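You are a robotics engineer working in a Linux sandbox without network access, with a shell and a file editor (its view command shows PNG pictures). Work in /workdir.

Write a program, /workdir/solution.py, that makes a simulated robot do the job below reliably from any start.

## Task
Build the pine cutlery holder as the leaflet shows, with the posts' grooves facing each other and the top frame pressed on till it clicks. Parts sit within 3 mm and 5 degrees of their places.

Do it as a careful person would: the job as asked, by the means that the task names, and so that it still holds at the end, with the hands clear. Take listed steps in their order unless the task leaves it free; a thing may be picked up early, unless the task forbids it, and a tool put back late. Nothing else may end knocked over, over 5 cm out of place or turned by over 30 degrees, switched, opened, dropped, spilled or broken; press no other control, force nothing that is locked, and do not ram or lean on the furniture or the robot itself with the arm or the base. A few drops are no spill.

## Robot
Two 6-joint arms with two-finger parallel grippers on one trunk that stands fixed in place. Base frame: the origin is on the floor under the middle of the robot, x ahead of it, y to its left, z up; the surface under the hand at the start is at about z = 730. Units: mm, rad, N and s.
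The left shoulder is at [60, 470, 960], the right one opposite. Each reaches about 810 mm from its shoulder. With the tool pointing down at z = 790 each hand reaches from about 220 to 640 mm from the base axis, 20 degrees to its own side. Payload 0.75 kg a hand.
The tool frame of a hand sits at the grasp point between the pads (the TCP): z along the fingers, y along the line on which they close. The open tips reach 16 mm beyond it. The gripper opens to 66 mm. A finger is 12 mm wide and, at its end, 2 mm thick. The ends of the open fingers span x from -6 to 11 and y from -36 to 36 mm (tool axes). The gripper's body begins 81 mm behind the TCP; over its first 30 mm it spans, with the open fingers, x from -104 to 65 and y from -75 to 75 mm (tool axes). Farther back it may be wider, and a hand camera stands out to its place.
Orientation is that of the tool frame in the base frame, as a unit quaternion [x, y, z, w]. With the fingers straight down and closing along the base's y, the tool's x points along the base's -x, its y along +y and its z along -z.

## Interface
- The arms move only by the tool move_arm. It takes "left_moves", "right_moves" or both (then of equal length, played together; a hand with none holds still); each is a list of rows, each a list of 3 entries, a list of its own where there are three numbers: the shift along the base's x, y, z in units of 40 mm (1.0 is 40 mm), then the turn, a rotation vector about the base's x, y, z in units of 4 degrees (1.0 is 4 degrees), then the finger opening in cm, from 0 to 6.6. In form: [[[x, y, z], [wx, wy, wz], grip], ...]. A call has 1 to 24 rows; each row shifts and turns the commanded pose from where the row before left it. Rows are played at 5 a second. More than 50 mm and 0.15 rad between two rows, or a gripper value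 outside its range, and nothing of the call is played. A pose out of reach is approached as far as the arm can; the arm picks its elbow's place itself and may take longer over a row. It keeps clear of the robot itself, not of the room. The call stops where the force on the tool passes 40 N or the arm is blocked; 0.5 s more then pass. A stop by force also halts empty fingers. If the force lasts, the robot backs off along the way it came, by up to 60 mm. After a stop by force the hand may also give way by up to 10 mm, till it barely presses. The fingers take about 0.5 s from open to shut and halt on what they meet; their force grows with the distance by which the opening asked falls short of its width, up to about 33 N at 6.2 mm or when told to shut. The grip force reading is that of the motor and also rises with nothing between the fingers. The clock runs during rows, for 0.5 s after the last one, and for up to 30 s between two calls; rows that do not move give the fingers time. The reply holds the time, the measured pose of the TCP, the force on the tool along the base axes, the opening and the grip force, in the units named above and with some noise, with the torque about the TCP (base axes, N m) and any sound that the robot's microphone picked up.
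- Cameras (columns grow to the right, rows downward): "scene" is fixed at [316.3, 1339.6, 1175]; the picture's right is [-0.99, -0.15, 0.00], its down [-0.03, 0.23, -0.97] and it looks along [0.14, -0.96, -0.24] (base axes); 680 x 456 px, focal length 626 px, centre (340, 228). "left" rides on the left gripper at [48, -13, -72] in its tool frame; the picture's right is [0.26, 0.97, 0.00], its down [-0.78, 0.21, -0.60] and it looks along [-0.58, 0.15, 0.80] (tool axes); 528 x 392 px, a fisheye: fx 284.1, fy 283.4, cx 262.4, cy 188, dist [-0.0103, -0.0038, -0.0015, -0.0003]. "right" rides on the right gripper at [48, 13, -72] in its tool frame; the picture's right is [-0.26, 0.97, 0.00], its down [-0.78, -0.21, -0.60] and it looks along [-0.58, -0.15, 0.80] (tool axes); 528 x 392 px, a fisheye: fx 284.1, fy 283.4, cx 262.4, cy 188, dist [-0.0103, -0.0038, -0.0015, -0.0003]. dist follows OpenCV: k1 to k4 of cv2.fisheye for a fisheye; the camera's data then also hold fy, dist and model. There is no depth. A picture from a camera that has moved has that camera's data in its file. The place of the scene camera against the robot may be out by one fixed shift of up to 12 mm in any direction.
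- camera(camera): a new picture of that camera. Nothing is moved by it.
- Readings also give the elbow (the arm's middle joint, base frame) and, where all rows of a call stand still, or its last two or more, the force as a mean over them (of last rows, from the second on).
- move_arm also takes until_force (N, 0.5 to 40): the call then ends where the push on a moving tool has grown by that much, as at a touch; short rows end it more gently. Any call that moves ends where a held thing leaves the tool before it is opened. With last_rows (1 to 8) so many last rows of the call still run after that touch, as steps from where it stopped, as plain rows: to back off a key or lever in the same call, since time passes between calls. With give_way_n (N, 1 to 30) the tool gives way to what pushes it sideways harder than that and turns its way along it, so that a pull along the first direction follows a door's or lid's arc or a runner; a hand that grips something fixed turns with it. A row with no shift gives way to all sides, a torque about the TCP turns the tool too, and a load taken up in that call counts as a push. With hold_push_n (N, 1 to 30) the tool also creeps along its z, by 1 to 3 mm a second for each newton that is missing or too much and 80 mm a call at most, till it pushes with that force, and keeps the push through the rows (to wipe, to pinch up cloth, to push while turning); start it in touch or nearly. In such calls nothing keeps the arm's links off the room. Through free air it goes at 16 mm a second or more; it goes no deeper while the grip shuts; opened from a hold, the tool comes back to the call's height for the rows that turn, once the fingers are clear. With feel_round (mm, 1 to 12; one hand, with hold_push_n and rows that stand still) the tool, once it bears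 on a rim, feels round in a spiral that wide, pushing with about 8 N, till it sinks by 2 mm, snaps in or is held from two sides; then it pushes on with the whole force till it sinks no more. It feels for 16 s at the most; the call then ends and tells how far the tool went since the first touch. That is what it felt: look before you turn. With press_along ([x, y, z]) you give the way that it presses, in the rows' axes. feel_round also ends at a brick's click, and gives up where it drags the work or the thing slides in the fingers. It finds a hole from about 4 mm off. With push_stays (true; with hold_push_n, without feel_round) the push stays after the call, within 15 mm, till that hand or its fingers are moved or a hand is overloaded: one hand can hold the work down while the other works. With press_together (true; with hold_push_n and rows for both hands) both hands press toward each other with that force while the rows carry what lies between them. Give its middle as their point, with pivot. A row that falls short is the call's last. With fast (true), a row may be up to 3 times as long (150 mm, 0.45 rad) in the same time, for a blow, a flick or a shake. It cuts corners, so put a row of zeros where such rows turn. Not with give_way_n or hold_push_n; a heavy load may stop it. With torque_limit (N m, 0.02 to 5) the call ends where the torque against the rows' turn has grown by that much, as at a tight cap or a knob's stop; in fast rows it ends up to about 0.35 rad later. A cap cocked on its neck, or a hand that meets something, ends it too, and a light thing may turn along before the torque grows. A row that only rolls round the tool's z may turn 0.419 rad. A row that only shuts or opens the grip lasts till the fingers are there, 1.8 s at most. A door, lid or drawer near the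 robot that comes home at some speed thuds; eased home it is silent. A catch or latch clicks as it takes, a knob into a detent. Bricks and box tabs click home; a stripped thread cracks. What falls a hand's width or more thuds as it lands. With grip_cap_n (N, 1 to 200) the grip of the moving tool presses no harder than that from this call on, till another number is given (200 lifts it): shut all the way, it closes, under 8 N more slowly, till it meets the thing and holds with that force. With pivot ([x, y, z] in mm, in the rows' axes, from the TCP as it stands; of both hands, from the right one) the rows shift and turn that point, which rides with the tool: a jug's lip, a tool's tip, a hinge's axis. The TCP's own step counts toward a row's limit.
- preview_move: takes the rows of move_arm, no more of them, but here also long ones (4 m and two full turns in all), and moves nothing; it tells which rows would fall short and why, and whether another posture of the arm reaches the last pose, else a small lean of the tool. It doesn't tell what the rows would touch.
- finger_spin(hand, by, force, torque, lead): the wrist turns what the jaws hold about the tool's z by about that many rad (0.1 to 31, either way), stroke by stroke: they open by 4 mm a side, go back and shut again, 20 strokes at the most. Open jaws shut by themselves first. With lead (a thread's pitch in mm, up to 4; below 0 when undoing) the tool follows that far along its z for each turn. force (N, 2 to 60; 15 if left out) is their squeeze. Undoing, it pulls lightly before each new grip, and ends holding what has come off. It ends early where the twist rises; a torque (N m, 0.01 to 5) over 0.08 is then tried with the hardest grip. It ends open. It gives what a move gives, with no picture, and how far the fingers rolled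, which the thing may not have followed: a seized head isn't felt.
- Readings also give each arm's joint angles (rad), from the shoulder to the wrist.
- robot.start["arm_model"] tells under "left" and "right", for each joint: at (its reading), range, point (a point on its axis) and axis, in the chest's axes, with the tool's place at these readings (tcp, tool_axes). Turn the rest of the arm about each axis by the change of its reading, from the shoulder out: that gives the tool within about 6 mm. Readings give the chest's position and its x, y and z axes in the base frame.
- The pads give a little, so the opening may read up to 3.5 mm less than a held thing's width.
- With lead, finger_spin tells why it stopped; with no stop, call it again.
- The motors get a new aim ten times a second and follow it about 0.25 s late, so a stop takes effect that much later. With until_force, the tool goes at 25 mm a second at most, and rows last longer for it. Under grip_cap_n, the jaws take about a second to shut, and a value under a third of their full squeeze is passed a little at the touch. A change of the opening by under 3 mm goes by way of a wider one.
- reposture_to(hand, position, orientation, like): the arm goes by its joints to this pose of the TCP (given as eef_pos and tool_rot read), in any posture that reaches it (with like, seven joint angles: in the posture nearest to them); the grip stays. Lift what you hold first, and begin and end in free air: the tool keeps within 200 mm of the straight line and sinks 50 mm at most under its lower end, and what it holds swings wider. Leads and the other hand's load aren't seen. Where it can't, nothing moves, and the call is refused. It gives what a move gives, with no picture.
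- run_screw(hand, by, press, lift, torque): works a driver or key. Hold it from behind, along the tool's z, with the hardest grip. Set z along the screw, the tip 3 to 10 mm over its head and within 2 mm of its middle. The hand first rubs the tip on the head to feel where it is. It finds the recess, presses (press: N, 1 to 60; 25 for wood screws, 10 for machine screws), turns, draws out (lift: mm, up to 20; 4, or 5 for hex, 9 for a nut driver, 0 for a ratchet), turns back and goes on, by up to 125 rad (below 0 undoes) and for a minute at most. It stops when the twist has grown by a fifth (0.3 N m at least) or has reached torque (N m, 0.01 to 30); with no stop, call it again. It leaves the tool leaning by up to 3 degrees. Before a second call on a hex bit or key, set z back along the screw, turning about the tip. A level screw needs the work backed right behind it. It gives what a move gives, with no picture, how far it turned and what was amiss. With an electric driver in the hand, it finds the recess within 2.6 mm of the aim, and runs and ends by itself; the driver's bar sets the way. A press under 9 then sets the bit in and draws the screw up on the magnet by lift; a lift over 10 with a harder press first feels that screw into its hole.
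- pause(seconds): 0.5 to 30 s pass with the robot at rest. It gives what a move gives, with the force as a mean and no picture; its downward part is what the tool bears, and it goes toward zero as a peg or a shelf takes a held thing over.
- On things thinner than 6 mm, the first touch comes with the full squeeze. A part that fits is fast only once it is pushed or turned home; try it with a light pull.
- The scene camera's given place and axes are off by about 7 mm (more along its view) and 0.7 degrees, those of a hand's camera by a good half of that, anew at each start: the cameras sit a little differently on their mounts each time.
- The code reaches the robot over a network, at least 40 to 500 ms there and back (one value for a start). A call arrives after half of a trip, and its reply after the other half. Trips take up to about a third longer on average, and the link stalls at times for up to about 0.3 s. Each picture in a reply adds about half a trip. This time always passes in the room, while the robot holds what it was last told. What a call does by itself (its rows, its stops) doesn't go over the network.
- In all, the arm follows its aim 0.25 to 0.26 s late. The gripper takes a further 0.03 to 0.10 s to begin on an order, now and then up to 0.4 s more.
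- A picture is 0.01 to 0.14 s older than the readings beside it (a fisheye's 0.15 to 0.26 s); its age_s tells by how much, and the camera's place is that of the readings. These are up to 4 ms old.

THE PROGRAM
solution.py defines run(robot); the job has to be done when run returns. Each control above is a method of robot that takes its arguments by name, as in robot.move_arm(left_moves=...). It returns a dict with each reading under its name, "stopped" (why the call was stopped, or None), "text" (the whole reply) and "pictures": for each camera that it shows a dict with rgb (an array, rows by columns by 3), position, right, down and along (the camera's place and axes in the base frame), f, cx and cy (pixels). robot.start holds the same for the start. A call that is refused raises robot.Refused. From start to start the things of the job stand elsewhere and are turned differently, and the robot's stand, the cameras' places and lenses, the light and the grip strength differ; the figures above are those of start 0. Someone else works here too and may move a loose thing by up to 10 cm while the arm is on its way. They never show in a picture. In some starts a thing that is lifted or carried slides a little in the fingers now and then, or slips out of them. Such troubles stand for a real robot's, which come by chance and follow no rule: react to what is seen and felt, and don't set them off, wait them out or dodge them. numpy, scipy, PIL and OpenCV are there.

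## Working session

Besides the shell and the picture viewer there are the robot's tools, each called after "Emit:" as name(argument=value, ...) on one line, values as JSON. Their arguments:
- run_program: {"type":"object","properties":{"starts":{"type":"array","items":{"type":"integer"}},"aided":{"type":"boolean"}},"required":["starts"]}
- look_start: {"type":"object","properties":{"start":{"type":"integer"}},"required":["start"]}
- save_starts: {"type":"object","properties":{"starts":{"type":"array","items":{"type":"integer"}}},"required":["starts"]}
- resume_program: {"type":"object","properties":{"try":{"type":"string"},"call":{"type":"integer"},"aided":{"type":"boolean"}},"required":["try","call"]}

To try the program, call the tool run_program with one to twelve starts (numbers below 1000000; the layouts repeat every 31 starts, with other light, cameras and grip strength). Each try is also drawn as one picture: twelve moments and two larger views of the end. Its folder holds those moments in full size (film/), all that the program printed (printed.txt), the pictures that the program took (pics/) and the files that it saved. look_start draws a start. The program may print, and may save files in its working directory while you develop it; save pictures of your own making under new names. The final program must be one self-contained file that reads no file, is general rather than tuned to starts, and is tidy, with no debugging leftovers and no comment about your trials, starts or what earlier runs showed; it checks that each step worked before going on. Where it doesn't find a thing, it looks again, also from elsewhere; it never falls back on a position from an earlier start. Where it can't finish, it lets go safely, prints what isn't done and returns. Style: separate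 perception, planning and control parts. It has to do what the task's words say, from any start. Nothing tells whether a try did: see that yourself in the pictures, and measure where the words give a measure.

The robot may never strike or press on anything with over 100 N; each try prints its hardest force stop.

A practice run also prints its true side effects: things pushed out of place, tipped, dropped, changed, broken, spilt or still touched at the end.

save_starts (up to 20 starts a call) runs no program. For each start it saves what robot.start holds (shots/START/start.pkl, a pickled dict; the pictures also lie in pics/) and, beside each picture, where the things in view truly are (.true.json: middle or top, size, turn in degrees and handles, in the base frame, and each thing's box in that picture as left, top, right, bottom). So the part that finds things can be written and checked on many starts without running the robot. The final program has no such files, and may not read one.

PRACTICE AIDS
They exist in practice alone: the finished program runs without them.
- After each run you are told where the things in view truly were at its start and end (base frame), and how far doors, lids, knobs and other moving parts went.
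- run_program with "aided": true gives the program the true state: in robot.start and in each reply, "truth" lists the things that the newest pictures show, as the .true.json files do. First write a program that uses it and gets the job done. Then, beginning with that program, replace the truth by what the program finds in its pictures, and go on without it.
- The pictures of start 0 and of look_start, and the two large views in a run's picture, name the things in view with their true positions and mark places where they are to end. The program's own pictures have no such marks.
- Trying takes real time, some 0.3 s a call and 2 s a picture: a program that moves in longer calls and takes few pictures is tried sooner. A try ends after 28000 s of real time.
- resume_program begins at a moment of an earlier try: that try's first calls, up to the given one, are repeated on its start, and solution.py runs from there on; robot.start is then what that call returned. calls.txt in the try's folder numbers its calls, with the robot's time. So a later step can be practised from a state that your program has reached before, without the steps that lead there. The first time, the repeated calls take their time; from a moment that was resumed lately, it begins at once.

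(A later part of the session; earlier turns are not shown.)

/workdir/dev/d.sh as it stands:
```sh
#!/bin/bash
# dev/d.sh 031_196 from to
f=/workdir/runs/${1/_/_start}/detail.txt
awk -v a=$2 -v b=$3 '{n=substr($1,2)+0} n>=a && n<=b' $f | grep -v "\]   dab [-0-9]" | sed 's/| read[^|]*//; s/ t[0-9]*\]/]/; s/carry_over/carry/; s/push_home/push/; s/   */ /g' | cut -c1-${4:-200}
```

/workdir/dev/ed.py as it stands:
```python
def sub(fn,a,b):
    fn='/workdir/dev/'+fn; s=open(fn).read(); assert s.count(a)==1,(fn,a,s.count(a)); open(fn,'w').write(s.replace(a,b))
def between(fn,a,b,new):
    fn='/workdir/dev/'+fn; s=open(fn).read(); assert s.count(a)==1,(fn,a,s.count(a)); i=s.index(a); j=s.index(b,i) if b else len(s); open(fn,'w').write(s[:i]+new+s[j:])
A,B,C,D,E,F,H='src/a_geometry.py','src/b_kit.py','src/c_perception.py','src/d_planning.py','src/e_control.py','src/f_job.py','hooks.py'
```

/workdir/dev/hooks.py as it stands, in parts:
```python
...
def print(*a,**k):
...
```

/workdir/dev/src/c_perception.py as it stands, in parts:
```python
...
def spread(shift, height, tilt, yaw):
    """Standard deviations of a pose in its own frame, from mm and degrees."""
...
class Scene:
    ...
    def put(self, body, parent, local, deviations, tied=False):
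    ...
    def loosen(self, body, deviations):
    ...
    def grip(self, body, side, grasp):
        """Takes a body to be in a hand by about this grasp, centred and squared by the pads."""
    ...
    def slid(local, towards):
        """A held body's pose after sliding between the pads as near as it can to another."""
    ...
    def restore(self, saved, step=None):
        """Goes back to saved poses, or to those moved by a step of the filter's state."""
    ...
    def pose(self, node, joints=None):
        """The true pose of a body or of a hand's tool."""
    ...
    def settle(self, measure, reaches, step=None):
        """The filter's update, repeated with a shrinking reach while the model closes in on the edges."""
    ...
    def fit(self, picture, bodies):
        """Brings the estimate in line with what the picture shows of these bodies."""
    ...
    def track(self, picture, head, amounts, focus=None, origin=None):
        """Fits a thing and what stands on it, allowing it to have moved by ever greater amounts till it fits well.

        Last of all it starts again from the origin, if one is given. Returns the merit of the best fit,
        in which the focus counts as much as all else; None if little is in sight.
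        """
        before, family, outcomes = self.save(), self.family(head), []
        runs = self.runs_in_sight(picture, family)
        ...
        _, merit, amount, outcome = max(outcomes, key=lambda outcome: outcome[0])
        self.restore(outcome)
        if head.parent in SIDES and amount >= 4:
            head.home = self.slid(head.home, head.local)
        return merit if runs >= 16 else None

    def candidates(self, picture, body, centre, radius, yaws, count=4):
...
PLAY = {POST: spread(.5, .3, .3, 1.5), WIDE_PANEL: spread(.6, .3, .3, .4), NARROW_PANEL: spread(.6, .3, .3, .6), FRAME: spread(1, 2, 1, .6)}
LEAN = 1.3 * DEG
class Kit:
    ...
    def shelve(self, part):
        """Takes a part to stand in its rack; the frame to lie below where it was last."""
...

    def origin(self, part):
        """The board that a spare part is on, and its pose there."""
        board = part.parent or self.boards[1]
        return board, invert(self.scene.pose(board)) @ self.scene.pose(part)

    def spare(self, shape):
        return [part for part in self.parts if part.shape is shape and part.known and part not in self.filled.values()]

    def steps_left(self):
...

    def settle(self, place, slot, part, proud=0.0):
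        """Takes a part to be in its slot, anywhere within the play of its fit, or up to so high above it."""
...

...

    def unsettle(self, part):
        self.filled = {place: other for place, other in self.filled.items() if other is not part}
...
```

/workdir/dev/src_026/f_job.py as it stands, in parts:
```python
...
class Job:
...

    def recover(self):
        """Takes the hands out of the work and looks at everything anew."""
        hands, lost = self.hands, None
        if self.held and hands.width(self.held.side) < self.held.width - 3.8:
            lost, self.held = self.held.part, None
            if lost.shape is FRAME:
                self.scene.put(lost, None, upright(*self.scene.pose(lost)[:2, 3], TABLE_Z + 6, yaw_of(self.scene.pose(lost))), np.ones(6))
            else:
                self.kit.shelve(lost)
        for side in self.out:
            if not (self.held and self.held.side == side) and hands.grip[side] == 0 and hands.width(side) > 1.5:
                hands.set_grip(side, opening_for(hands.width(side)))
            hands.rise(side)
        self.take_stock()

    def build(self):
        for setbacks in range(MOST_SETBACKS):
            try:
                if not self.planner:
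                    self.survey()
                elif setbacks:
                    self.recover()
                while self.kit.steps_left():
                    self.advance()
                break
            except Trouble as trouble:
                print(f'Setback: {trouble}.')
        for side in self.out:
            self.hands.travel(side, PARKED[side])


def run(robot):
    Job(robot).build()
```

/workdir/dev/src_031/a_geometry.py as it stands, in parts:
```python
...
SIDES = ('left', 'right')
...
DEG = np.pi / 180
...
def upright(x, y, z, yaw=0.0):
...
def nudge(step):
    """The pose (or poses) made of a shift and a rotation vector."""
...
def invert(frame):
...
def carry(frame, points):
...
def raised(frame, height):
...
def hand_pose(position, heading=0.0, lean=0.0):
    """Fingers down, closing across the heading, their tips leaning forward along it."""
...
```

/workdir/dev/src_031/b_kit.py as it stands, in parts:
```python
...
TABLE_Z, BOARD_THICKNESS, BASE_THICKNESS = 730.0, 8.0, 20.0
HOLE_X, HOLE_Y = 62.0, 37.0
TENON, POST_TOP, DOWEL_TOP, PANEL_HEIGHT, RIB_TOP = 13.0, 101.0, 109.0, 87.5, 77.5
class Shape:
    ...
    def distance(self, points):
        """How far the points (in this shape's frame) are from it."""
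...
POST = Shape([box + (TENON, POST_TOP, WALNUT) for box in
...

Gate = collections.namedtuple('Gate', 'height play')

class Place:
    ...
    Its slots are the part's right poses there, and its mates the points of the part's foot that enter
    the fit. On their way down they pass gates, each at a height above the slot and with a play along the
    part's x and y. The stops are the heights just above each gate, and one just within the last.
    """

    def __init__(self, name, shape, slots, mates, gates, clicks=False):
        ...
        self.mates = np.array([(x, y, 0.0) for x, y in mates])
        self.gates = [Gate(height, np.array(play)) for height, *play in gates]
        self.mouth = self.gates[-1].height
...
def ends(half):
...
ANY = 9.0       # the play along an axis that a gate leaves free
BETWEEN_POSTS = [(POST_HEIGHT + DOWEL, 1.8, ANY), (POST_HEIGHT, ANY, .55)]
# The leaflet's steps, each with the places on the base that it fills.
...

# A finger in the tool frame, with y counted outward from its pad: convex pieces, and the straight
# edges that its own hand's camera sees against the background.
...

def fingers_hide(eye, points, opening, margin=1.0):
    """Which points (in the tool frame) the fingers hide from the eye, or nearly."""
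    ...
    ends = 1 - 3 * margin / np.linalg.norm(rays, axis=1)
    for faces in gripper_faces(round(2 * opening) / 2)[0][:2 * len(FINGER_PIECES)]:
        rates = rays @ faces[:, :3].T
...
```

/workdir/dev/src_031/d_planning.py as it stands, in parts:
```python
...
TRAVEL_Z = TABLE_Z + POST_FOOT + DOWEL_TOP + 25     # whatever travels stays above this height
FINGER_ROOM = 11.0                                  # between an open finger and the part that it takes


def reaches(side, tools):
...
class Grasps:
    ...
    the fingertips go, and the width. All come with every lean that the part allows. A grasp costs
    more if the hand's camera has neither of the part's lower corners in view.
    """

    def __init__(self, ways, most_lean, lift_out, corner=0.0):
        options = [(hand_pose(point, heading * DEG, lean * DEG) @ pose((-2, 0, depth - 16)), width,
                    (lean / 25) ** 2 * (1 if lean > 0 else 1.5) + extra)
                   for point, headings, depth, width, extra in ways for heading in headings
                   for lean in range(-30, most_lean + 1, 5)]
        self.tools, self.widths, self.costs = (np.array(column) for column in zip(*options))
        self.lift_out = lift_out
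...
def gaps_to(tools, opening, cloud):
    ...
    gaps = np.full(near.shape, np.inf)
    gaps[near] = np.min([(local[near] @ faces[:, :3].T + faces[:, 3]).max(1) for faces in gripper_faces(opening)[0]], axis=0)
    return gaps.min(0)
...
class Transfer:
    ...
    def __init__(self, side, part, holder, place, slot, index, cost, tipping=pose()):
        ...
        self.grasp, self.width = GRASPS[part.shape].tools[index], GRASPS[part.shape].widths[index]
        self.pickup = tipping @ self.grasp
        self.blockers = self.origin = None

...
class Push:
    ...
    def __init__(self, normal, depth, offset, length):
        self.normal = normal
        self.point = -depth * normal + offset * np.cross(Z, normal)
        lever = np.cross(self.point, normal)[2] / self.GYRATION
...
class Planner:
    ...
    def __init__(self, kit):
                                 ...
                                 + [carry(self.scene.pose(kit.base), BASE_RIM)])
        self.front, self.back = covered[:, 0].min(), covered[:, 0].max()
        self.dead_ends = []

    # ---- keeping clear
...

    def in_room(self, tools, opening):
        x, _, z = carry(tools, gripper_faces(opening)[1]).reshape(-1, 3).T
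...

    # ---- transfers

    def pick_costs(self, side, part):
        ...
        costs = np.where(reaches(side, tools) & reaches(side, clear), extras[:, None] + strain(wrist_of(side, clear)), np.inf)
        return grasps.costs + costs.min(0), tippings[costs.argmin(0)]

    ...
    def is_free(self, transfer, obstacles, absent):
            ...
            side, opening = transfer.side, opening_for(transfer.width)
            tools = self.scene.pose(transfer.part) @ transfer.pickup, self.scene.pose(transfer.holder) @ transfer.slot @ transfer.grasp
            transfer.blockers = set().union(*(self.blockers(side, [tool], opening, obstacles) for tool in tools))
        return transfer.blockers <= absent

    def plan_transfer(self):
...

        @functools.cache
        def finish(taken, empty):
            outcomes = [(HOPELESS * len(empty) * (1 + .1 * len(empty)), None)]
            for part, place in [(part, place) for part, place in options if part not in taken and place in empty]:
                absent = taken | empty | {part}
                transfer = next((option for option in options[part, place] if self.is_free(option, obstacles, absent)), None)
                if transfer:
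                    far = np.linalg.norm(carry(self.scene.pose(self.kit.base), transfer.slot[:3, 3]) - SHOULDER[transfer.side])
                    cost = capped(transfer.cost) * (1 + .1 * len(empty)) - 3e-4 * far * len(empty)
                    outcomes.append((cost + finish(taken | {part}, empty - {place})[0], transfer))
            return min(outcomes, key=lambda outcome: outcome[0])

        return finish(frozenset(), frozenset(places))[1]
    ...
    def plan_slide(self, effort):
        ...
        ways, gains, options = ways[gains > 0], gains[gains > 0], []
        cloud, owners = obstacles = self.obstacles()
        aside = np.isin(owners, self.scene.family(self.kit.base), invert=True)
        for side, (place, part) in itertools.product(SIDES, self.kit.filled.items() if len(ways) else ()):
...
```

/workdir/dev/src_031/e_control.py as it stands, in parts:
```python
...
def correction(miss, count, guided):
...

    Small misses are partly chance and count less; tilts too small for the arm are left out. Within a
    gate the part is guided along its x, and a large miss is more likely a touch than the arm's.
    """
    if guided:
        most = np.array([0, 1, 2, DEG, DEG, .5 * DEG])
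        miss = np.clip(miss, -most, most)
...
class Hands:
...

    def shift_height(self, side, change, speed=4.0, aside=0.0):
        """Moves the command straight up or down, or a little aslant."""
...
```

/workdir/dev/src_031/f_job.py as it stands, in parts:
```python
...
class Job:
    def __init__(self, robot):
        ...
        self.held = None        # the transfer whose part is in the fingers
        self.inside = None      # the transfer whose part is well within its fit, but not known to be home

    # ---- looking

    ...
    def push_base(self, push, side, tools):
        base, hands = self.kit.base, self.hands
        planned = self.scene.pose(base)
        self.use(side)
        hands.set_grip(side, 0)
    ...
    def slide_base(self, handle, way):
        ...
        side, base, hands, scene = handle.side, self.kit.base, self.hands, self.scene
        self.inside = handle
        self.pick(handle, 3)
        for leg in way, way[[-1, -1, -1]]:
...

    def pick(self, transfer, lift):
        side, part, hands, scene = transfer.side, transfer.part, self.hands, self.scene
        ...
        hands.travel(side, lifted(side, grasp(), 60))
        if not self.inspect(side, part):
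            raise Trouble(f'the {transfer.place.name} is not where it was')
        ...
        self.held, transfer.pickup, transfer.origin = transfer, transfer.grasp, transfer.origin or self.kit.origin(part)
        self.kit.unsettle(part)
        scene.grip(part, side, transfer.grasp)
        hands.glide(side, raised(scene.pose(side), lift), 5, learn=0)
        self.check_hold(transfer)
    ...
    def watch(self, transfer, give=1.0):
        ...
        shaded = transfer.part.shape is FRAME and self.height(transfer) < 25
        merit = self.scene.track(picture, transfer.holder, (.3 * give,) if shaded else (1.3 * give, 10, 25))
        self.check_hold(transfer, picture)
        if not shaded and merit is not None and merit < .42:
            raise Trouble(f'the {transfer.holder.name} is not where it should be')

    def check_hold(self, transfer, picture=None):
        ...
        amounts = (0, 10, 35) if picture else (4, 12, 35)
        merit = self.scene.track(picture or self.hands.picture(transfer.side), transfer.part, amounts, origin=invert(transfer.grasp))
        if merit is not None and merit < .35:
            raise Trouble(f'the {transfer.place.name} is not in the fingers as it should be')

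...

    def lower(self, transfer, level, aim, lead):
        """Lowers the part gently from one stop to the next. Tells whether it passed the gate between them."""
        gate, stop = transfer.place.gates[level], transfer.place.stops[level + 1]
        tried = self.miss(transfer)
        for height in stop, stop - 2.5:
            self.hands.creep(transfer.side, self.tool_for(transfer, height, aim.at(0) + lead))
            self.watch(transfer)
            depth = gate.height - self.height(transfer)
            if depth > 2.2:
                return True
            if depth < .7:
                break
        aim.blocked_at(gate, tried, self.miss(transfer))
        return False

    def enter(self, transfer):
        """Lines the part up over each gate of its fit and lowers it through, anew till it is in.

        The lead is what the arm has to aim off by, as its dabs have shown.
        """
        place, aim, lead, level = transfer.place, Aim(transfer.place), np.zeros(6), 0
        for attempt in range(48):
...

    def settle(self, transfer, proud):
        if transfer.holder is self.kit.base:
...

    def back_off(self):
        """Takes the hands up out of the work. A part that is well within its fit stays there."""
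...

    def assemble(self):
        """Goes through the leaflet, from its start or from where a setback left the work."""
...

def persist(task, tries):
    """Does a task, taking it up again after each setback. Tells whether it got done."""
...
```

```bash
cd /workdir; ls runs | sed 's/_start.*//' | uniq -c | tail -16; grep -h "look release" runs/02[4-9]_*/detail.txt runs/03[01]_*/detail.txt | grep -o "proud.*" | awk '{printf "%d\n", $2*2+0.5}' | sort -n | uniq -c; grep -H "look release" runs/02[4-9]_*/detail.txt runs/03[01]_*/detail.txt | awk '$NF>1.8 && $(NF-1)=="proud"' | cut -c1-170; grep -H "Setback" runs/02[6-9]_*/detail.txt runs/03[01]_*/detail.txt | cut -c1-150
```

```text
     12 024
      2 025
     12 026
      1 027
      1 028
      2 029
      2 030
     12 031
      1 032
      1 033
      1 034
      1 035
      1 036
      1 037
      1 038
      1 039
      1 -3
    265 0
     43 1
     11 2
      3 4
      1 6
      2 9
      1 10
      1 15
runs/026_start168/detail.txt:[1166 t1898] look release ov33 True part 6:46/0.61/0.55 base:0/0.00/0.00 b0,b6,b25 proud 7.6
runs/026_start169/detail.txt:[312 t472] look release ov9 True part 5:104/0.66/0.97 base:23/0.59/1.00 b0 proud 1.9
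runs/026_start171/detail.txt:[398 t695] look release ov11 True part 5:90/0.57/0.89 base:28/0.88/0.99 b0,b6,b25 proud 3.0
runs/031_start197/detail.txt:[270 t424] look release ov9 True part 6:71/0.70/0.98 base:54/0.88/0.78 b0 proud 4.7
runs/031_start197/detail.txt:[283 t439] look release ov9 True part 6:59/0.84/0.98 base:46/0.86/0.76 b0,b6,b25 proud 4.6
runs/031_start197/detail.txt:[296 t456] look release ov10 True part 6:70/0.87/0.98 base:46/0.88/0.80 b0 proud 5.2
runs/026_start163/detail.txt:[25 t54] Setback: the base is not where it was.
runs/026_start163/detail.txt:[119 t256] Setback: the corner post stuck on its way down.
runs/026_start163/detail.txt:[255 t520] Setback: the corner post did not go in.
runs/026_start163/detail.txt:[417 t779] Setback: the corner post did not go in.
runs/026_start163/detail.txt:[576 t1058] Setback: the corner post did not go in.
runs/026_start163/detail.txt:[757 t1318] Setback: the corner post did not go in.
runs/026_start163/detail.txt:[939 t1616] Setback: the corner post did not go in.
runs/026_start163/detail.txt:[1119 t1913] Setback: the corner post did not go in.
runs/026_start163/detail.txt:[1274 t2162] Setback: the corner post did not go in.
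runs/026_start168/detail.txt:[476 t752] Setback: the wide panel did not go in.
runs/026_start168/detail.txt:[607 t982] Setback: the wide panel did not go in.
runs/026_start168/detail.txt:[664 t1080] Setback: the wide panel stuck on its way down.
runs/026_start168/detail.txt:[829 t1334] Setback: the wide panel did not go in.
runs/026_start168/detail.txt:[969 t1568] Setback: the wide panel did not go in.
runs/026_start168/detail.txt:[1116 t1815] Setback: the wide panel did not go in.
runs/026_start171/detail.txt:[25 t56] Setback: the base is not where it was.
runs/026_start171/detail.txt:[413 t716] Setback: no arm can fit the wide panel.
runs/026_start171/detail.txt:[489 t827] Setback: no arm can fit the wide panel.
runs/026_start171/detail.txt:[527 t897] Setback: no arm can fit the wide panel.
runs/026_start171/detail.txt:[585 t993] Setback: no arm can fit the wide panel.
runs/026_start171/detail.txt:[645 t1090] Setback: no arm can fit the wide panel.
runs/026_start171/detail.txt:[684 t1163] Setback: no arm can fit the wide panel.
runs/026_start171/detail.txt:[739 t1259] Setback: no arm can fit the wide panel.
runs/026_start171/detail.txt:[813 t1375] Setback: no arm can fit the wide panel.
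runs/026_start171/detail.txt:[853 t1447] Setback: no arm can fit the wide panel.
runs/026_start171/detail.txt:[956 t1598] Setback: no arm can fit the wide panel.
runs/026_start171/detail.txt:[991 t1666] Setback: no arm can fit the wide panel.
runs/026_start171/detail.txt:[1053 t1767] Setback: no arm can fit the wide panel.
runs/026_start171/detail.txt:[1107 t1860] Setback: no arm can fit the wide panel.
runs/026_start174/detail.txt:[373 t628] Setback: the wide panel did not go in.
runs/026_start174/detail.txt:[481 t799] Setback: the right arm's move ended early: out of reach.
runs/026_start174/detail.txt:[502 t852] Setback: the end panel is not in the fingers as it should be.
runs/026_start174/detail.txt:[522 t904] Setback: the end panel is not in the fingers as it should be.
runs/026_start174/detail.txt:[542 t956] Setback: the end panel is not in the fingers as it should be.
runs/026_start174/detail.txt:[562 t1009] Setback: the end panel is not in the fingers as it should be.
runs/026_start174/detail.txt:[583 t1062] Setback: the end panel is not in the fingers as it should be.
runs/026_start174/detail.txt:[603 t1113] Setback: the end panel is not in the fingers as it should be.
runs/026_start174/detail.txt:[623 t1164] Setback: the end panel is not in the fingers as it should be.
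runs/026_start174/detail.txt:[647 t1232] Setback: the end panel is not in the fingers as it should be.
runs/026_start174/detail.txt:[700 t1332] Setback: the base is not where it should be.
runs/026_start174/detail.txt:[732 t1398] Setback: the base is not where it should be.
runs/026_start174/detail.txt:[780 t1497] Setback: the base is not where it should be.
runs/026_start174/detail.txt:[851 t1620] Setback: the base is not where it should be.
runs/026_start176/detail.txt:[450 t746] Setback: the wide panel did not go in.
runs/026_start176/detail.txt:[587 t985] Setback: the wide panel did not go in.
runs/026_start179/detail.txt:[162 t300] Setback: the corner post did not go in.
runs/030_start174/detail.txt:[475 t860] Setback: the top frame is not where it was.
runs/031_start188/detail.txt:[397 t654] Setback: the right arm's move ended early: stopped in row 1 (right hand): the held thing left the tool; the co
runs/031_start196/detail.txt:[67 t126] Setback: the corner post is not in the fingers as it should be.
runs/031_start196/detail.txt:[247 t466] Setback: the corner post did not go in.
runs/031_start196/detail.txt:[387 t742] Setback: the corner post did not go in.
runs/031_start196/detail.txt:[457 t898] Setback: the left arm's move ended early: out of reach.
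runs/031_start196/detail.txt:[475 t944] Setback: the left arm's move ended early: out of reach.
runs/031_start196/detail.txt:[494 t991] Setback: the left arm's move ended early: out of reach.
runs/031_start196/detail.txt:[513 t1038] Setback: the left arm's move ended early: out of reach.
runs/031_start196/detail.txt:[532 t1084] Setback: the left arm's move ended early: out of reach.
runs/031_start196/detail.txt:[551 t1130] Setback: the left arm's move ended early: out of reach.
runs/031_start196/detail.txt:[570 t1177] Setback: the left arm's move ended early: out of reach.
runs/031_start196/detail.txt:[589 t1223] Setback: the left arm's move ended early: out of reach.
runs/031_start196/detail.txt:[608 t1269] Setback: the left arm's move ended early: out of reach.
runs/031_start196/detail.txt:[627 t1316] Setback: the left arm's move ended early: out of reach.
runs/031_start196/detail.txt:[646 t1363] Setback: the left arm's move ended early: out of reach.
runs/031_start197/detail.txt:[296 t456] Setback: the wide panel does not go right down.
runs/031_start204/detail.txt:[272 t483] Setback: the wide panel stuck on its way down.
runs/031_start204/detail.txt:[303 t547] Setback: the wide panel stuck on its way down.
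runs/031_start211/detail.txt:[47 t114] Setback: the left arm's move ended early: out of reach.
runs/031_start211/detail.txt:[65 t159] Setback: the left arm's move ended early: out of reach.
runs/031_start211/detail.txt:[83 t204] Setback: the left arm's move ended early: out of reach.
runs/031_start211/detail.txt:[101 t248] Setback: the left arm's move ended early: out of reach.
runs/031_start211/detail.txt:[119 t293] Setback: the left arm's move ended early: out of reach.
runs/031_start211/detail.txt:[137 t338] Setback: the left arm's move ended early: out of reach.
runs/031_start211/detail.txt:[155 t384] Setback: the left arm's move ended early: out of reach.
runs/031_start211/detail.txt:[173 t430] Setback: the left arm's move ended early: out of reach.
runs/031_start211/detail.txt:[191 t476] Setback: the left arm's move ended early: out of reach.
```

```bash
cd /workdir; python - <<'EOF'
import re,glob,collections
import numpy as np
H=collections.defaultdict(list)
for f in sorted(glob.glob('runs/03[01]_*/detail.txt')):
    cur=None
    for l in open(f):
        m=re.search(r'\] == (\w+ ?\w*) (left|right)',l)
        if m: cur=m[1]
        m=re.search(r'\] +(carry_over|dab|lower|push_home|slide_base) .*?h (\S+) seen .*\] (\S+) (\S+) (\S*)$',l)
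        if m: H[cur,(float(m[2])<25) if cur=='top frame' else ''].append((float(m[3]),float(m[4])))
for k,v in H.items():
    v=np.array(v); print(k,len(v),'held',np.percentile(v[:,0],[0,1,5,25,50]).round(2),'holder',np.percentile(v[:,1],[0,1,5,25,50]).round(2))
EOF
```

```text
('corner post', '') 810 held [0.28 0.65 0.71 0.78 0.82] holder [0.   0.59 0.71 0.81 0.87]
('wide panel', '') 472 held [0.12 0.4  0.68 0.79 0.84] holder [0.66 0.7  0.74 0.81 0.85]
('end panel', '') 375 held [0.21 0.29 0.37 0.83 0.91] holder [0.61 0.68 0.73 0.81 0.84]
('divider', '') 169 held [0.32 0.47 0.74 0.91 0.94] holder [0.69 0.71 0.74 0.82 0.84]
('top frame', False) 26 held [0.59 0.6  0.61 0.67 0.69] holder [0.63 0.64 0.66 0.74 0.76]
('top frame', True) 70 held [0.58 0.58 0.61 0.66 0.7 ] holder [0.57 0.59 0.63 0.69 0.74]
```

```bash
cd /workdir; cat runs/031_start197/printed.txt | cut -c1-900; dev/d.sh 031_197 268 330 170; dev/d.sh 031_197 560 900 170 | tail -22
```

```text
[482 t773]  cl0:8 cl0:5b1 cl15:4 cl15:4 wl0:5 proud5 proud5 proud5 <296:wide panel does not go right down.> !right hand out of reach, approached as far as the  er5:2 er-15:10b2 dr5:2 !snap tr10:2 <482:OK> | cpu 96s
[270] look release ov9 True part 6:71/0.70/0.98 base:54/0.88/0.78 b0 proud 4.7
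[272] look pick ov9 True part 6:71/0.74/0.97 base:44/0.89/0.75 b0
[274] look pick ov9 True part 6:63/0.55/1.00 base:38/0.72/0.82 b0,b6,b25
[275] shut 4.8 32.6
[277] look pick held 2.35 0.23 4.01 0.26 -4.34 0.19 part 6:33/0.83/0.93 p4,p12
[279] push dz -8.0 h 9.2 seen 2.78 -1.50 4.04 0.07 -5.32 0.21 | held 2.29 0.26 4.24 0.22 -4.55 0.21 | F [ 1. -4. 7.] 0.82 0.71 b3,p0,p10
[283] look release ov9 True part 6:59/0.84/0.98 base:46/0.86/0.76 b0,b6,b25 proud 4.6
[285] look pick ov10 True part 6:60/0.84/0.96 base:47/0.86/0.73 b0,b6
[287] look pick ov10 True part 6:63/0.68/0.98 base:39/0.67/0.79 b0,b6,b25
[288] shut 4.8 32.6
[290] look pick held 1.46 0.25 2.30 -0.08 -4.69 0.18 part 6:31/0.93/0.92 p4,p12
[292] push dz -8.0 h 10.1 seen 3.52 -0.11 4.66 -0.20 -5.60 0.14 | held 1.43 0.29 2.42 -0.06 -4.82 0.20 | F [ 3. -3. 7.] 0.94 0.74 b3,b10,p0
[296] look release ov10 True part 6:70/0.87/0.98 base:46/0.88/0.80 b0 proud 5.2
[296] Setback: the wide panel does not go right down.
[302] locate post board True 320.55 288.25 729.76 0.01 -0.01 -89.70 post board:88/0.82/0.90
[306] locate panel board True 302.78 -244.59 730.24 0.02 -0.03 -93.65 panel board:96/0.59/0.88
[309] locate top frame True 356.53 -312.46 739.77 -0.87 -0.88 67.66 top frame:234/0.90/0.76
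[313] locate base True 385.23 31.61 730.11 -0.10 -0.15 -51.76 base:64/0.94/0.83
[313] == end panel right part 8 lean 5 at [ 8. 0. 78.] slot [62. 0.] cost 0.4 tip [0. 0. 0.]
[316] look pick ov10 True part 8:45/0.96/0.92 panel board:19/0.78/0.99 p0
[318] look pick ov10 True part 8:45/0.68/0.81 panel board:13/1.00/0.97 p0
[320] look pick ov10 True part 8:45/0.79/0.75 panel board:14/0.64/0.98 p0
[321] shut 5.1 32.9
[323] look pick held 0.15 -0.16 -0.18 0.21 0.24 -0.04 part 8:39/1.00/0.76 p4
[326] carry h 124.5 seen -9.82 2.92 124.49 0.04 -0.02 1.65 | held 0.12 -0.22 0.01 0.22 0.32 -0.07 | F [4. 6. 2.] 0.99 0.78 b5,p0
[328] carry h 99.0 seen 4.11 0.36 96.98 0.20 -3.76 -0.58 | held 0.29 -0.05 2.73 0.31 3.70 -0.08 | F [-3. -4. -3.] 0.99 0.75 b1,p0,p10
[330] dab h 105.4 seen -1.43 -0.38 105.18 -0.17 0.38 0.28 | held 0.13 -0.10 3.10 0.25 3.76 -0.12 | F [2. 2. 4.] 0.96 0.78 b1,p0
```

```bash
cd /workdir; python - <<'EOF'
import re,glob,collections
import numpy as np
H=collections.defaultdict(list)
for f in sorted(glob.glob('runs/03[01]_*/detail.txt')):
    cur=None
    for l in open(f):
        m=re.search(r'^\[(\d+).*\] == (\w+ ?\w*) (left|right) .*lean (\S+) at (\[.*?\])',l)
        if m: cur=(f[5:17],)+m.groups()
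        m=re.search(r'\] +(carry_over|dab|lower|push_home|slide_base) .*?h (\S+) seen .*\] (\S+) (\S+) (\S*)$',l)
        if m: H[cur].append((float(m[3]),float(m[4])))
for k,v in H.items():
    v=np.array(v)
    if v[:,0].min()<.55 or v[:,1].min()<.55: print(k,len(v),'held',np.percentile(v[:,0],[0,25,50,100]).round(2),'holder',np.percentile(v[:,1],[0,25,50]).round(2))
EOF
grep -h "look release" runs/02[4-9]_*/detail.txt runs/03[01]_*/detail.txt | awk '{print $6}' | sort | uniq -c; cat runs/031_start196/printed.txt | cut -c1-1200
```

```text
('030_start171', '396', 'end panel', 'right', '0', '[ 9.  0. 78.]') 13 held [0.33 0.83 0.94 0.99] holder [0.85 0.9  0.91]
('030_start174', '329', 'wide panel', 'left', '0', '[35.  0. 78.]') 5 held [0.48 0.56 0.56 0.62] holder [0.66 0.68 0.69]
('030_start174', '407', 'end panel', 'left', '0', '[ 9.  0. 78.]') 3 held [0.27 0.3  0.33 0.39] holder [0.77 0.78 0.8 ]
('030_start174', '429', 'divider', 'right', '30', '[ 4.  0. 80.]') 14 held [0.4  0.76 0.91 0.96] holder [0.78 0.81 0.84]
('031_start188', '227', 'wide panel', 'left', '10', '[-33.   0.  78.]') 17 held [0.42 0.85 0.88 1.  ] holder [0.86 0.87 0.88]
('031_start189', '180', 'wide panel', 'left', '0', '[25.  0. 78.]') 12 held [0.12 0.8  0.82 0.86] holder [0.7  0.81 0.82]
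('031_start189', '215', 'wide panel', 'left', '0', '[-25.   0.  78.]') 12 held [0.38 0.8  0.88 0.91] holder [0.84 0.85 0.86]
('031_start189', '291', 'end panel', 'left', '0', '[-9.  0. 78.]') 6 held [0.21 0.3  0.33 0.39] holder [0.82 0.83 0.83]
('031_start195', '237', 'wide panel', 'left', '5', '[-34.   0.  78.]') 13 held [0.25 0.9  0.92 0.95] holder [0.77 0.83 0.86]
('031_start195', '278', 'end panel', 'right', '0', '[ 9.  0. 78.]') 13 held [0.37 0.81 0.97 1.  ] holder [0.84 0.85 0.86]
('031_start195', '320', 'end panel', 'right', '0', '[ 9.  0. 78.]') 12 held [0.48 0.94 1.   1.  ] holder [0.8  0.82 0.83]
('031_start196', '52', 'corner post', 'right', '0', '[ 0.  2. 86.]') 1 held [0.28 0.28 0.28 0.28] holder [0.11 0.11 0.11]
('031_start196', '640', 'corner post', 'left', '5', '[-0. -2. 86.]') 9 held [0.85 0.86 0.89 0.92] holder [0.   0.17 0.69]
('031_start197', '313', 'end panel', 'right', '5', '[ 8.  0. 78.]') 13 held [0.25 0.95 0.97 1.  ] holder [0.67 0.71 0.75]
('031_start198', '236', 'end panel', 'right', '0', '[ 9.  0. 78.]') 13 held [0.47 0.96 1.   1.  ] holder [0.85 0.87 0.88]
('031_start198', '278', 'end panel', 'right', '5', '[ 8.  0. 78.]') 13 held [0.4  0.88 0.92 0.98] holder [0.81 0.82 0.83]
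('031_start198', '317', 'divider', 'right', '0', '[ 9.  0. 78.]') 11 held [0.5  0.96 0.98 0.99] holder [0.84 0.85 0.86]
('031_start201', '214', 'wide panel', 'left', '5', '[-34.   0.  78.]') 15 held [0.41 0.83 0.86 0.91] holder [0.8  0.82 0.83]
('031_start201', '262', 'end panel', 'right', '0', '[ 9.  0. 78.]') 14 held [0.38 0.96 0.98 1.  ] holder [0.85 0.89 0.9 ]
('031_start201', '305', 'end panel', 'right', '5', '[ 8.  0. 78.]') 15 held [0.31 0.97 0.99 1.  ] holder [0.84 0.86 0.86]
('031_start201', '350', 'divider', 'right', '0', '[ 9.  0. 78.]') 13 held [0.32 0.94 0.97 0.99] holder [0.87 0.88 0.89]
('031_start206', '242', 'end panel', 'right', '5', '[ 8.  0. 78.]') 14 held [0.44 0.84 0.84 0.88] holder [0.79 0.83 0.84]
('031_start208', '322', 'wide panel', 'left', '10', '[-33.   0.  78.]') 28 held [0.37 0.87 0.9  0.98] holder [0.81 0.83 0.84]
('031_start211', '439', 'end panel', 'right', '0', '[ 9.  0. 78.]') 16 held [0.31 0.96 0.99 1.  ] holder [0.82 0.87 0.87]
('031_start211', '484', 'end panel', 'right', '0', '[ 9.  0. 78.]') 5 held [0.35 0.36 0.37 0.57] holder [0.8  0.89 0.91]
('031_start211', '506', 'end panel', 'right', '0', '[ 9.  0. 78.]') 13 held [0.29 0.91 0.92 0.96] holder [0.86 0.87 0.88]
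    329 True
      1 base:0/0.00/0.87
      1 base:102/0.85/0.87
      1 base:103/0.90/0.99
      1 base:104/0.92/0.96
      1 base:108/0.68/0.99
      1 base:108/0.80/0.99
      1 base:11/0.73/0.68
      1 base:12/0.92/0.24
      1 base:14/0.93/0.40
      1 base:14/1.00/0.44
      1 base:19/0.74/0.89
      1 base:19/0.89/0.52
      1 base:19/0.95/0.27
      1 base:19/0.95/0.65
      1 base:20/0.55/0.98
      1 base:20/0.85/0.71
      1 base:21/0.81/0.45
      1 base:22/0.59/1.00
      1 base:22/0.95/0.74
      1 base:23/0.78/0.69
      1 base:24/0.46/0.52
      1 base:24/0.88/1.00
      1 base:24/0.92/0.72
      1 base:25/0.76/1.00
      1 base:25/0.84/0.76
      1 base:26/0.85/0.56
      1 base:26/0.85/0.98
      1 base:26/0.88/1.00
      1 base:27/0.85/0.84
      1 base:27/0.85/0.85
      1 base:28/0.79/0.69
      1 base:30/0.50/0.92
      1 base:30/0.90/0.84
      1 base:31/0.87/1.00
      1 base:33/0.73/0.63
      1 base:33/0.91/0.99
      1 base:33/0.94/0.87
      1 base:34/0.79/1.00
      1 base:35/0.49/0.88
      1 base:36/0.81/0.95
      1 base:37/0.89/0.83
      1 base:37/0.95/0.96
      1 base:39/0.54/0.99
      1 base:39/0.56/1.00
      1 base:39/0.79/0.99
      1 base:39/0.90/0.85
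      1 base:39/0.90/0.99
      1 base:40/0.88/0.92
      1 base:40/0.93/0.97
      1 base:41/0.78/0.99
      1 base:42/0.71/0.96
      1 base:42/0.83/0.99
      1 base:42/0.88/0.99
      1 base:42/0.90/1.00
      1 base:43/0.72/0.96
      1 base:43/0.86/0.98
      1 base:44/0.80/0.99
      1 base:44/0.93/0.99
      1 base:45/0.84/0.98
      1 base:45/0.89/0.99
      1 base:49/0.80/0.96
      1 base:50/0.92/0.99
      1 base:51/0.59/0.92
      1 base:53/0.74/0.99
      1 base:53/0.75/0.96
      1 base:55/0.78/0.94
      1 base:57/0.88/0.89
      1 base:58/0.84/1.00
      1 base:6/0.83/0.49
      1 base:6/0.83/0.68
      1 base:61/0.79/1.00
      1 base:65/0.85/1.00
      1 base:65/0.94/1.00
      1 base:67/0.70/0.99
      1 base:67/0.85/1.00
      1 base:68/0.63/0.94
      1 base:68/0.91/0.92
      1 base:69/0.86/0.75
      1 base:70/0.77/0.93
      1 base:73/0.81/0.96
      1 base:76/0.89/0.96
      1 base:77/0.66/0.98
      1 base:77/0.90/0.94
      1 base:78/0.83/0.99
      1 base:78/0.88/0.98
      1 base:80/0.94/0.91
      1 base:81/0.88/0.99
      1 base:82/0.88/0.98
      1 base:86/0.88/0.97
      1 base:89/0.85/1.00
      1 base:89/0.94/0.93
      1 base:89/0.96/0.96
      1 base:91/0.79/0.94
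      1 base:91/0.91/0.93
      1 base:92/0.86/0.98
      1 base:92/0.90/0.91
      1 base:92/0.90/0.96
      1 base:92/0.91/0.97
      1 base:93/0.94/0.90
      1 base:96/0.78/0.97
      1 base:96/0.92/0.97
[670 t1408]  cl10:2 [Sr0c] <67:corner post is not in fingers as it should be.> cl5:1 <247:corner post did not go in.> <387:corner post did not go in.> !left hand out of reach, approached as far as the a <457:left arm's move ended early: out of reach.> !left hand out of reach, approached as far as the a <475:left arm's move ended early: out of reach.> !left hand out of reach, approached as far as the a <494:left arm's move ended early: out of reach.> !left hand out of reach, approached as far as the a <513:left arm's move ended early: out of reach.> !left hand out of reach, approached as far as the a <532:left arm's move ended early: out of reach.> !left hand out of reach, approached as far as the a <551:left arm's move ended early: out of reach.> !left hand out of reach, approached as far as the a <570:left arm's move ended early: out of reach.> !left hand out of reach, approached as far as the a <589:left arm's move ended early: out of reach.> !left hand out of reach, approached as far as the a <608:left arm's move ended early: out of reach.> !left hand out of reach, approached as far as the a <627:left arm's move ended early: out of reach.> !left hand out of reach, approached as 
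```

```bash
cd /workdir/dev; python - <<'EOF'
from ed import *
# ---- kit
sub(B,"Gate = collections.namedtuple('Gate', 'height play')","Gate = collections.namedtuple('Gate', 'height play depth')")
sub(B,"""    the fit. On their way down they pass gates, each at a height above the slot and with a play along the
    part's x and y. The stops are the heights just above each gate, and one just within the last.
""","""    the fit. On their way down they pass gates, each with a height above the slot, a play along the part's
    x and y, and a depth at which it is surely passed. The stops are the heights just above each gate,
    and one just within the last.
""")
sub(B,"[Gate(height, np.array(play)) for height, *play in gates]","[Gate(height, np.array(play), depth) for height, play, depth in gates]")
between(B,"BETWEEN_POSTS = ","# A finger in the tool frame",'''INTO_HOLE = [(TENON, (.75, .75), 3)]
BETWEEN_POSTS = [(POST_HEIGHT + DOWEL, (1.8, ANY), 2.2), (POST_HEIGHT, (2.4, .55), 4)]
BETWEEN_RIBS = [(PANEL_HEIGHT, (1.5, ANY), 2.2), (RIB_TOP, (ANY, .55), 4)]
# The leaflet's steps, each with the places on the base that it fills.
LEAFLET = [
    [Place('corner post', POST, slots_at(i * HOLE_X, j * HOLE_Y, POST_FOOT, 90 * k), [(0, 0)], INTO_HOLE)
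     for k, (i, j) in enumerate(CORNERS)],
    [Place('wide panel', WIDE_PANEL, slots_at(0, j * HOLE_Y, BASE_THICKNESS, 90 + 90 * j), ends(55.5), BETWEEN_POSTS) for j in (-1, 1)],
    [Place('end panel', NARROW_PANEL, slots_at(i * HOLE_X, 0, BASE_THICKNESS, 90, -90), ends(30.5), BETWEEN_POSTS) for i in (-1, 1)],
    [Place('divider', NARROW_PANEL, slots_at(0, 0, BASE_THICKNESS, 90, -90), ends(31), BETWEEN_RIBS)],
    [Place('top frame', FRAME, slots_at(0, 0, BASE_THICKNESS + POST_HEIGHT, 0, 180),
           [(i * HOLE_X, j * HOLE_Y) for i, j in CORNERS], [(DOWEL, (1.4, 1.4), 2.2)], clicks=True)]]
# The places on the boards, for a part that has to be put back.
PACKING = {shape: Place('part to put back', shape, [], mates, gates) for shape, mates, gates in (
    (POST, [(0, 0)], INTO_HOLE), (WIDE_PANEL, ends(30), [(18, (ANY, .55), 4)]),
    (NARROW_PANEL, ends(30.5), [(18, (.8, .55), 4)]), (FRAME, [(0, 0)], [(DOWEL, (ANY, ANY), 2.2)]))}

''')
between(B,"@functools.cache\ndef gripper_faces","def fingers_hide",'''@functools.cache
def gripper_faces(opening):
    """The gripper's convex pieces as their faces' planes, the fingers' first."""
    return [np.unique(ConvexHull(piece).equations.round(3), axis=0) for piece in sum(gripper_pieces(opening), [])]


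@functools.cache
def gripper_points(opening):
    return np.concatenate([between_corners(piece, 5) for piece in sum(gripper_pieces(opening), [])])


''')
sub(B,"gripper_faces(round(2 * opening) / 2)[0][:2","gripper_faces(round(2 * opening) / 2)[:2")
sub(D,"for faces in gripper_faces(opening)[0]]","for faces in gripper_faces(opening)]")

# ---- perception
between(C,'''        Last of all it starts again from the origin''','''        before, family, outcomes''','''        Last of all it starts again from the origin, if one is given. The focus counts as much as all else.
        Tells whether the picture bears the thing out, and changes nothing if not; None if little is in sight.
        """
''')
sub(C,'''        self.restore(outcome)
        if head.parent in SIDES and amount >= 4:
            head.home = self.slid(head.home, head.local)
        return merit if runs >= 16 else None
''','''        if runs >= 16 and merit < .39:
            self.restore(before)
            return False
        self.restore(outcome)
        if head.parent in SIDES and amount >= 4:
            head.home = self.slid(head.home, head.local)
        return True if runs >= 16 else None
''')
between(C,"    def origin(self, part):","    def spare(",'''    def origin(self, part):
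        """The board that a spare part is on, and its pose there."""
        board = self.boards[1]
        return self.racks.get(part) or (board, invert(self.scene.pose(board)) @ self.scene.pose(part))

''')
between(C,"    def settle(self, place, slot","    def unsettle(",'''    def settle(self, place, slot, part, miss=np.zeros(6)):
        """Takes a part to be in its slot, anywhere within the play of its fit, or off it by up to a miss."""
        self.filled[place], self.slots[part] = part, slot
        self.scene.put(part, self.base, slot @ nudge(miss / 2), PLAY[part.shape] + np.abs(miss) / 2, tied=True)

    def let_lean(self, place, slot):
        """Allows for the posts at a panel's ends leaning along it: they give way to the lightest touch."""
        edges = carry(raised(slot, 20), place.mates)
        for part in self.filled.values():
            if part.shape is POST and POST.distance(carry(invert(self.slots[part]), edges)).min() < 4:
                axis = np.r_[0, 0, 0, self.slots[part][:3, :3].T @ slot[:3, 1]]
                part.play = np.maximum(part.play, np.diag(np.square(LEAN * axis)))

''')

# ---- planning
sub(D,"FINGER_ROOM = 11.0                                  # between an open finger and the part that it takes\n",
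"""FINGER_ROOM = 11.0                                  # between an open finger and the part that it takes
STAND_X, STAND_Z = 162.0, 865.0                     # the front and the top of the robot's own stand
""")
sub(D,'''        options = [(hand_pose(point, heading * DEG, lean * DEG) @ pose((-2, 0, depth - 16)), width,
                    (lean / 25) ** 2 * (1 if lean > 0 else 1.5) + extra)
''','''        options = [(hand_pose(point, heading * DEG, lean * DEG) @ pose((-2, 0, depth - 16)), width,
                    (lean / 25) ** 2 * (1 if lean > 0 else 1.5) + extra, heading + round(lean / 15))
''')
sub(D,"self.tools, self.widths, self.costs = (np","self.tools, self.widths, self.costs, self.kinds = (np")
sub(D,"    more if the hand's camera has neither of the part's lower corners in view.\n","    more if the hand's camera has neither of the part's lower corners in view. Grasps of one kind have the\n    same heading and about the same lean.\n")
sub(D,"        self.pickup = tipping @ self.grasp\n","        self.pickup, self.kind = tipping @ self.grasp, (part, side, GRASPS[part.shape].kinds[index])\n")
sub(D,"        self.normal = normal\n","        self.normal, self.kind = normal, (*normal, offset)\n")
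sub(D,'''        self.front, self.back = covered[:, 0].min(), covered[:, 0].max()
        self.dead_ends = []
''','''        self.front, self.back = max(covered[:, 0].min(), STAND_X + 43), covered[:, 0].max()
        self.dead_ends, self.failures = [], collections.Counter()

    def penalty(self, kind):
        """The cost of a kind of transfer or push having failed before; once may have been chance."""
        return 2 * max(self.failures[kind] - 1, 0)
''')
between(D,"    def in_room(","    # ---- transfers",'''    def in_room(self, tools, opening, swing=0.0):
        """Whether the gripper is clear of the table, of what stands behind the work, and of the robot's stand."""
        x, _, z = carry(tools, gripper_points(opening)).reshape(-1, 3).T
        height = z - TABLE_Z
        return (height.min() > 2 and (x - self.back < np.where(height < 90, 45, 75 + .5 * height)).all()
                and (x[z < STAND_Z] > STAND_X + 12 + swing).all())

    def blockers(self, side, tools, opening, obstacles, margin=5.0, swing=18.0):
        """What is in the gripper's way in these poses and as it rises from the first and the last; None is the room."""
        tools = np.array(list(tools) + [lifted(side, tools[end], height) for end in {0, len(tools) - 1} for height in (20, 45, 75)])
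        cloud, owners = obstacles
        return set(owners[gaps_to(tools, opening, cloud) < margin]) | (set() if self.in_room(tools, opening, swing) else {None})

''')
sub(D,"        return grasps.costs + costs.min(0), tippings[costs.argmin(0)]","        penalties = [self.penalty((part, side, kind)) for kind in grasps.kinds]\n        return grasps.costs + penalties + costs.min(0), tippings[costs.argmin(0)]")
sub(D,'''            tools = self.scene.pose(transfer.part) @ transfer.pickup, self.scene.pose(transfer.holder) @ transfer.slot @ transfer.grasp
            transfer.blockers = set().union(*(self.blockers(side, [tool], opening, obstacles) for tool in tools))
''','''            transfer.blockers = (self.blockers(side, [self.scene.pose(transfer.part) @ transfer.pickup], opening, obstacles, swing=0)
                                 | self.blockers(side, [self.scene.pose(transfer.holder) @ transfer.slot @ transfer.grasp], opening, obstacles))
''')
sub(D,'''        obstacles = self.obstacles()
        for index in np.argsort(merits)''','''        obstacles, merits = self.obstacles(), merits + [self.penalty(push.kind) for push in PUSHES]
        for index in np.argsort(merits)''')

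# ---- control
sub(E,'''    Small misses are partly chance and count less; tilts too small for the arm are left out. Within a
    gate the part is guided along its x, and a large miss is more likely a touch than the arm's.
''','''    Small misses are partly chance and count less; tilts too small for the arm are left out. Within a
    gate, a large miss is more likely due to a touch than to the arm.
''')
sub(E,"np.array([0, 1, 2, DEG, DEG, .5 * DEG])","np.array([1.5, 1, 2, DEG, DEG, .5 * DEG])")
sub(E,"    def shift_height(",'''    def wiggle(self, side, point):
        """Turns the command to and fro about the plumb line through a point."""
        self.play(side, [pose(point) @ upright(0, 0, 0, angle * DEG) @ pose(-point) @ self.command[side] for angle in (2, 4, 0, -4, -2, 0)])

    def shift_height(''')

# ---- job
sub(F,"        self.inside = None      # the transfer whose part is well within its fit, but not known to be home\n",
"""        self.inside = None      # the transfer whose part is well within its fit, but not known to be home
        self.doing = None       # the kind of transfer or push that is under way
""")
sub(F,'''        merit = self.scene.track(picture, transfer.holder, (.3 * give,) if shaded else (1.3 * give, 10, 25))
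        self.check_hold(transfer, picture)
        if not shaded and merit is not None and merit < .42:
''','''        shown = self.scene.track(picture, transfer.holder, (.3 * give,) if shaded else (1.3 * give, 10, 25))
        self.check_hold(transfer, picture)
        if shown is False and not shaded:
''')
sub(F,'''        merit = self.scene.track(picture or self.hands.picture(transfer.side), transfer.part, amounts, origin=invert(transfer.grasp))
        if merit is not None and merit < .35:
''','''        if self.scene.track(picture or self.hands.picture(transfer.side), transfer.part, amounts, origin=invert(transfer.grasp)) is False:
''')
between(F,"    def lower(","    def enter(",'''    def lower(self, transfer, level, aim, lead):
        """Lowers the part gently from one stop to the next. Tells whether it passed the gate between them.

        A post that stays half-way in is turned to and fro, which frees it if it has only caught on an edge.
        """
        place, tried = transfer.place, self.miss(transfer)
        gate, last = place.gates[level], level + 1 == len(place.gates)
        for step in range(2 + last):
            self.hands.creep(transfer.side, self.tool_for(transfer, place.stops[level + 1] - 2.5 * step, aim.at(0) + lead))
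            if step == 2 and place.shape is POST:
                self.hands.wiggle(transfer.side, self.scene.pose(transfer.part)[:3, 3])
            self.watch(transfer)
            depth = gate.height - self.height(transfer)
            if depth > gate.depth:
                return True
            if depth < .7:
                break
        aim.blocked_at(gate, tried, self.miss(transfer))
        return False

''')
between(F,"    def settle(self, transfer","    def back_off(",'''    def settle(self, transfer, miss=np.zeros(6)):
        if transfer.holder is self.kit.base:
            self.kit.settle(transfer.place, transfer.slot, transfer.part, miss)
        else:
            self.kit.shelve(transfer.part)

    def let_go(self, transfer):
        self.settle(transfer, self.miss(transfer) * (0, 0, 1, 0, 1, 0))
        self.held = None
        self.hands.set_grip(transfer.side, opening_for(transfer.width))

    def is_home(self, transfer):
        """Looks at a part that was let go. Tells whether it stands right down in its fit."""
        self.scene.loosen(transfer.holder, spread(1, 0, 0, .7))
        if self.inspect(transfer.side, transfer.part) is False:
            return False
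        if transfer.part.shape is not FRAME and (self.miss(transfer)[2] > 2.5 or self.height(transfer) > 4):
            return False
        self.settle(transfer)
        self.inside = None
        return True

    def seat(self, transfer):
        """Pushes the part home, lets it go and looks at it."""
        side = transfer.side
        self.push_home(transfer)
        self.let_go(transfer)
        self.hands.glide(side, lifted(side, self.scene.pose(side), 55), 10, learn=0)
        if not self.is_home(transfer):
            raise Trouble(f'the {transfer.place.name} does not stand right down in its place')

    def review(self, transfer):
        """Has a second look at a part that may not be home. If it is not, draws it out to be fitted anew."""
        self.hover(transfer)
        if not self.is_home(transfer):
            self.pick(transfer, transfer.place.hover - self.miss(transfer)[2] + 4)

    def fit_part(self, transfer):
        if not self.held:
            self.pick(transfer, GRASPS[transfer.part.shape].lift_out)
        self.carry_over(transfer)
        self.kit.let_lean(transfer.place, transfer.slot)
        self.hands.clicks = 0
        self.enter(transfer)
        self.seat(transfer)

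    def put_back(self):
        self.held.turn_back()
        self.fit_part(self.held)

    # ---- the whole

    def advance(self):
        """Fits the next part, after moving the base if that makes it much easier."""
        planner = self.planner
        for moves in range(0 if self.held else 8):
            if not self.kit.filled and (push := planner.plan_push()):
                self.push_base(*push)
            elif self.kit.filled and (slide := planner.plan_slide(1 + moves)):
                self.slide_base(*slide)
            else:
                break
        transfer = self.held or planner.plan_transfer()
        if not transfer:
            planner.shun()
            raise Trouble(f'no arm can fit the {self.kit.steps_left()[0][0].name}')
        self.fit_part(transfer)

''')
between(F,"    def pick(","        if not self.inspect(side, part):",'''    def hover(self, transfer):
        """Brings the open hand over the part."""
        self.use(transfer.side)
        self.hands.grip[transfer.side] = opening_for(transfer.width)
        self.hands.travel(transfer.side, lifted(transfer.side, self.scene.pose(transfer.part) @ transfer.pickup, 60))

    def pick(self, transfer, lift):
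        side, part, hands, scene = transfer.side, transfer.part, self.hands, self.scene
        grasp, self.doing = lambda: scene.pose(part) @ transfer.pickup, transfer.kind
        self.hover(transfer)
''')
sub(F,'''        self.kit.unsettle(part)
        scene.grip(part, side, transfer.grasp)
''','''        self.inside = transfer if part in self.kit.filled.values() and lift < 5 else None
        self.kit.unsettle(part)
        scene.grip(part, side, transfer.grasp)
''')
sub(F,"        self.inside = handle\n","")
sub(F,"        planned = self.scene.pose(base)\n","        planned, self.doing = self.scene.pose(base), push.kind\n")
between(F,"    def assemble(","def persist(",'''    def recover(self):
        """Takes stock after a setback. A part that has failed three times over is put back, to be tried another way."""
        self.planner.failures[self.doing] += 1
        self.back_off()
        self.take_stock()
        if self.inside:
            self.review(self.inside)
        if self.held and self.planner.failures[self.held.kind] >= 3:
            self.planner.shun()
            self.put_back()

    def assemble(self):
        """Goes through the leaflet, from its start or from where a setback left the work."""
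        if self.planner:
            self.recover()
        else:
            self.survey()
        while self.kit.steps_left():
            self.advance()

    def withdraw(self):
        """Puts back a part that is still in the fingers, and takes the hands away."""
        self.back_off()
        if self.held:
            self.put_back()
        for side in self.out:
            self.hands.travel(side, PARKED[side])

    def build(self):
        persist(self.assemble, 14)
        undone = [f'fitting the {place.name}' for step in self.kit.steps_left() for place in step]
        undone += [f'seating the {self.inside.place.name}'] if self.inside and not self.held else []
        undone += [] if persist(self.withdraw, 3) else ['taking the hands clear']
        print(f"Not done: {', '.join(undone)}." if undone else 'The holder is built, and its top frame has clicked on.')


''')
EOF
grep -n "gripper_faces\|in_room\|\.settle(\|is_home\|release" src/*.py *.py | grep -v "^t[0-9]" | cut -c1-160
```

```text
src/b_kit.py:213:def gripper_faces(opening):
src/b_kit.py:227:    for faces in gripper_faces(round(2 * opening) / 2)[:2 * len(FINGER_PIECES)]:
src/c_perception.py:403:        self.settle(lambda reach: [self.edge_rows(picture, body, index, reach) for body, index in shown.items() if len(index) > 3],
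src/c_perception.py:418:        self.settle(lambda reach: [self.finger_rows(picture, reach)], (7, 5, 3, 2), step)
src/d_planning.py:83:    gaps[near] = np.min([(local[near] @ faces[:, :3].T + faces[:, 3]).max(1) for faces in gripper_faces(opening)], axis=0)
src/d_planning.py:165:    def in_room(self, tools, opening, swing=0.0):
src/d_planning.py:176:        return set(owners[gaps_to(tools, opening, cloud) < margin]) | (set() if self.in_room(tools, opening, swing) else {None})
src/f_job.py:186:        if transfer.part.shape is FRAME and reaches(side, short) and self.planner.in_room(short[None], 66.0):
src/f_job.py:264:            self.kit.settle(transfer.place, transfer.slot, transfer.part, miss)
src/f_job.py:269:        self.settle(transfer, self.miss(transfer) * (0, 0, 1, 0, 1, 0))
src/f_job.py:273:    def is_home(self, transfer):
src/f_job.py:280:        self.settle(transfer)
src/f_job.py:290:        if not self.is_home(transfer):
src/f_job.py:296:        if not self.is_home(transfer):
hooks.py:30:    who=sys._getframe(2).f_code.co_name; shoot(j,who); log('look',who,f'ov{Dev.sheets}',r,sup(j.scene,Dev.pic,body),sup(j.scene,Dev.pic,body.root())
hooks.py:57:hook(Job,'release',lambda j,r,t:setattr(Dev,'line',Dev.line+(f' proud{j.miss(t)[2]:.0f}' if j.miss(t)[2]>2.5 else '')),lambda j,t:setattr(Dev,'pitch
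hooks.py:76:    for p,b in j.kit.filled.items(): j.kit.settle(p,min(p.slots,key=lambda own:np.abs(own-b.local)[:3,:3].sum()),b)
replay.py:17:                if ' == ' in l or 'Setback' in l or 'look release' in l: break
replay.py:30:    for i,n in d['filled'].items(): K.settle(PLACES[i],min(PLACES[i].slots,key=lambda own:np.abs(own-Bd[n].local)[:3,:3].sum()),Bd[n])
replay.py:33:        _,s,data,reply=next(p for p in P if p[0]+1==n0); j.settle(t,max(j.miss(t)[2],0)); j.held=None
replay.py:35:        S.loosen(K.base,spread(1,0,0,.7)); j.inspect(t.side,t.part); j.settle(t,0)
x2.py:77:        H.glide(side,raised(S.pose(side),60),10,learn=0); ps=look(SIDES,'released'); print('final',err(),sup(ps,post))
x7.py:14:    j.release(t)
```

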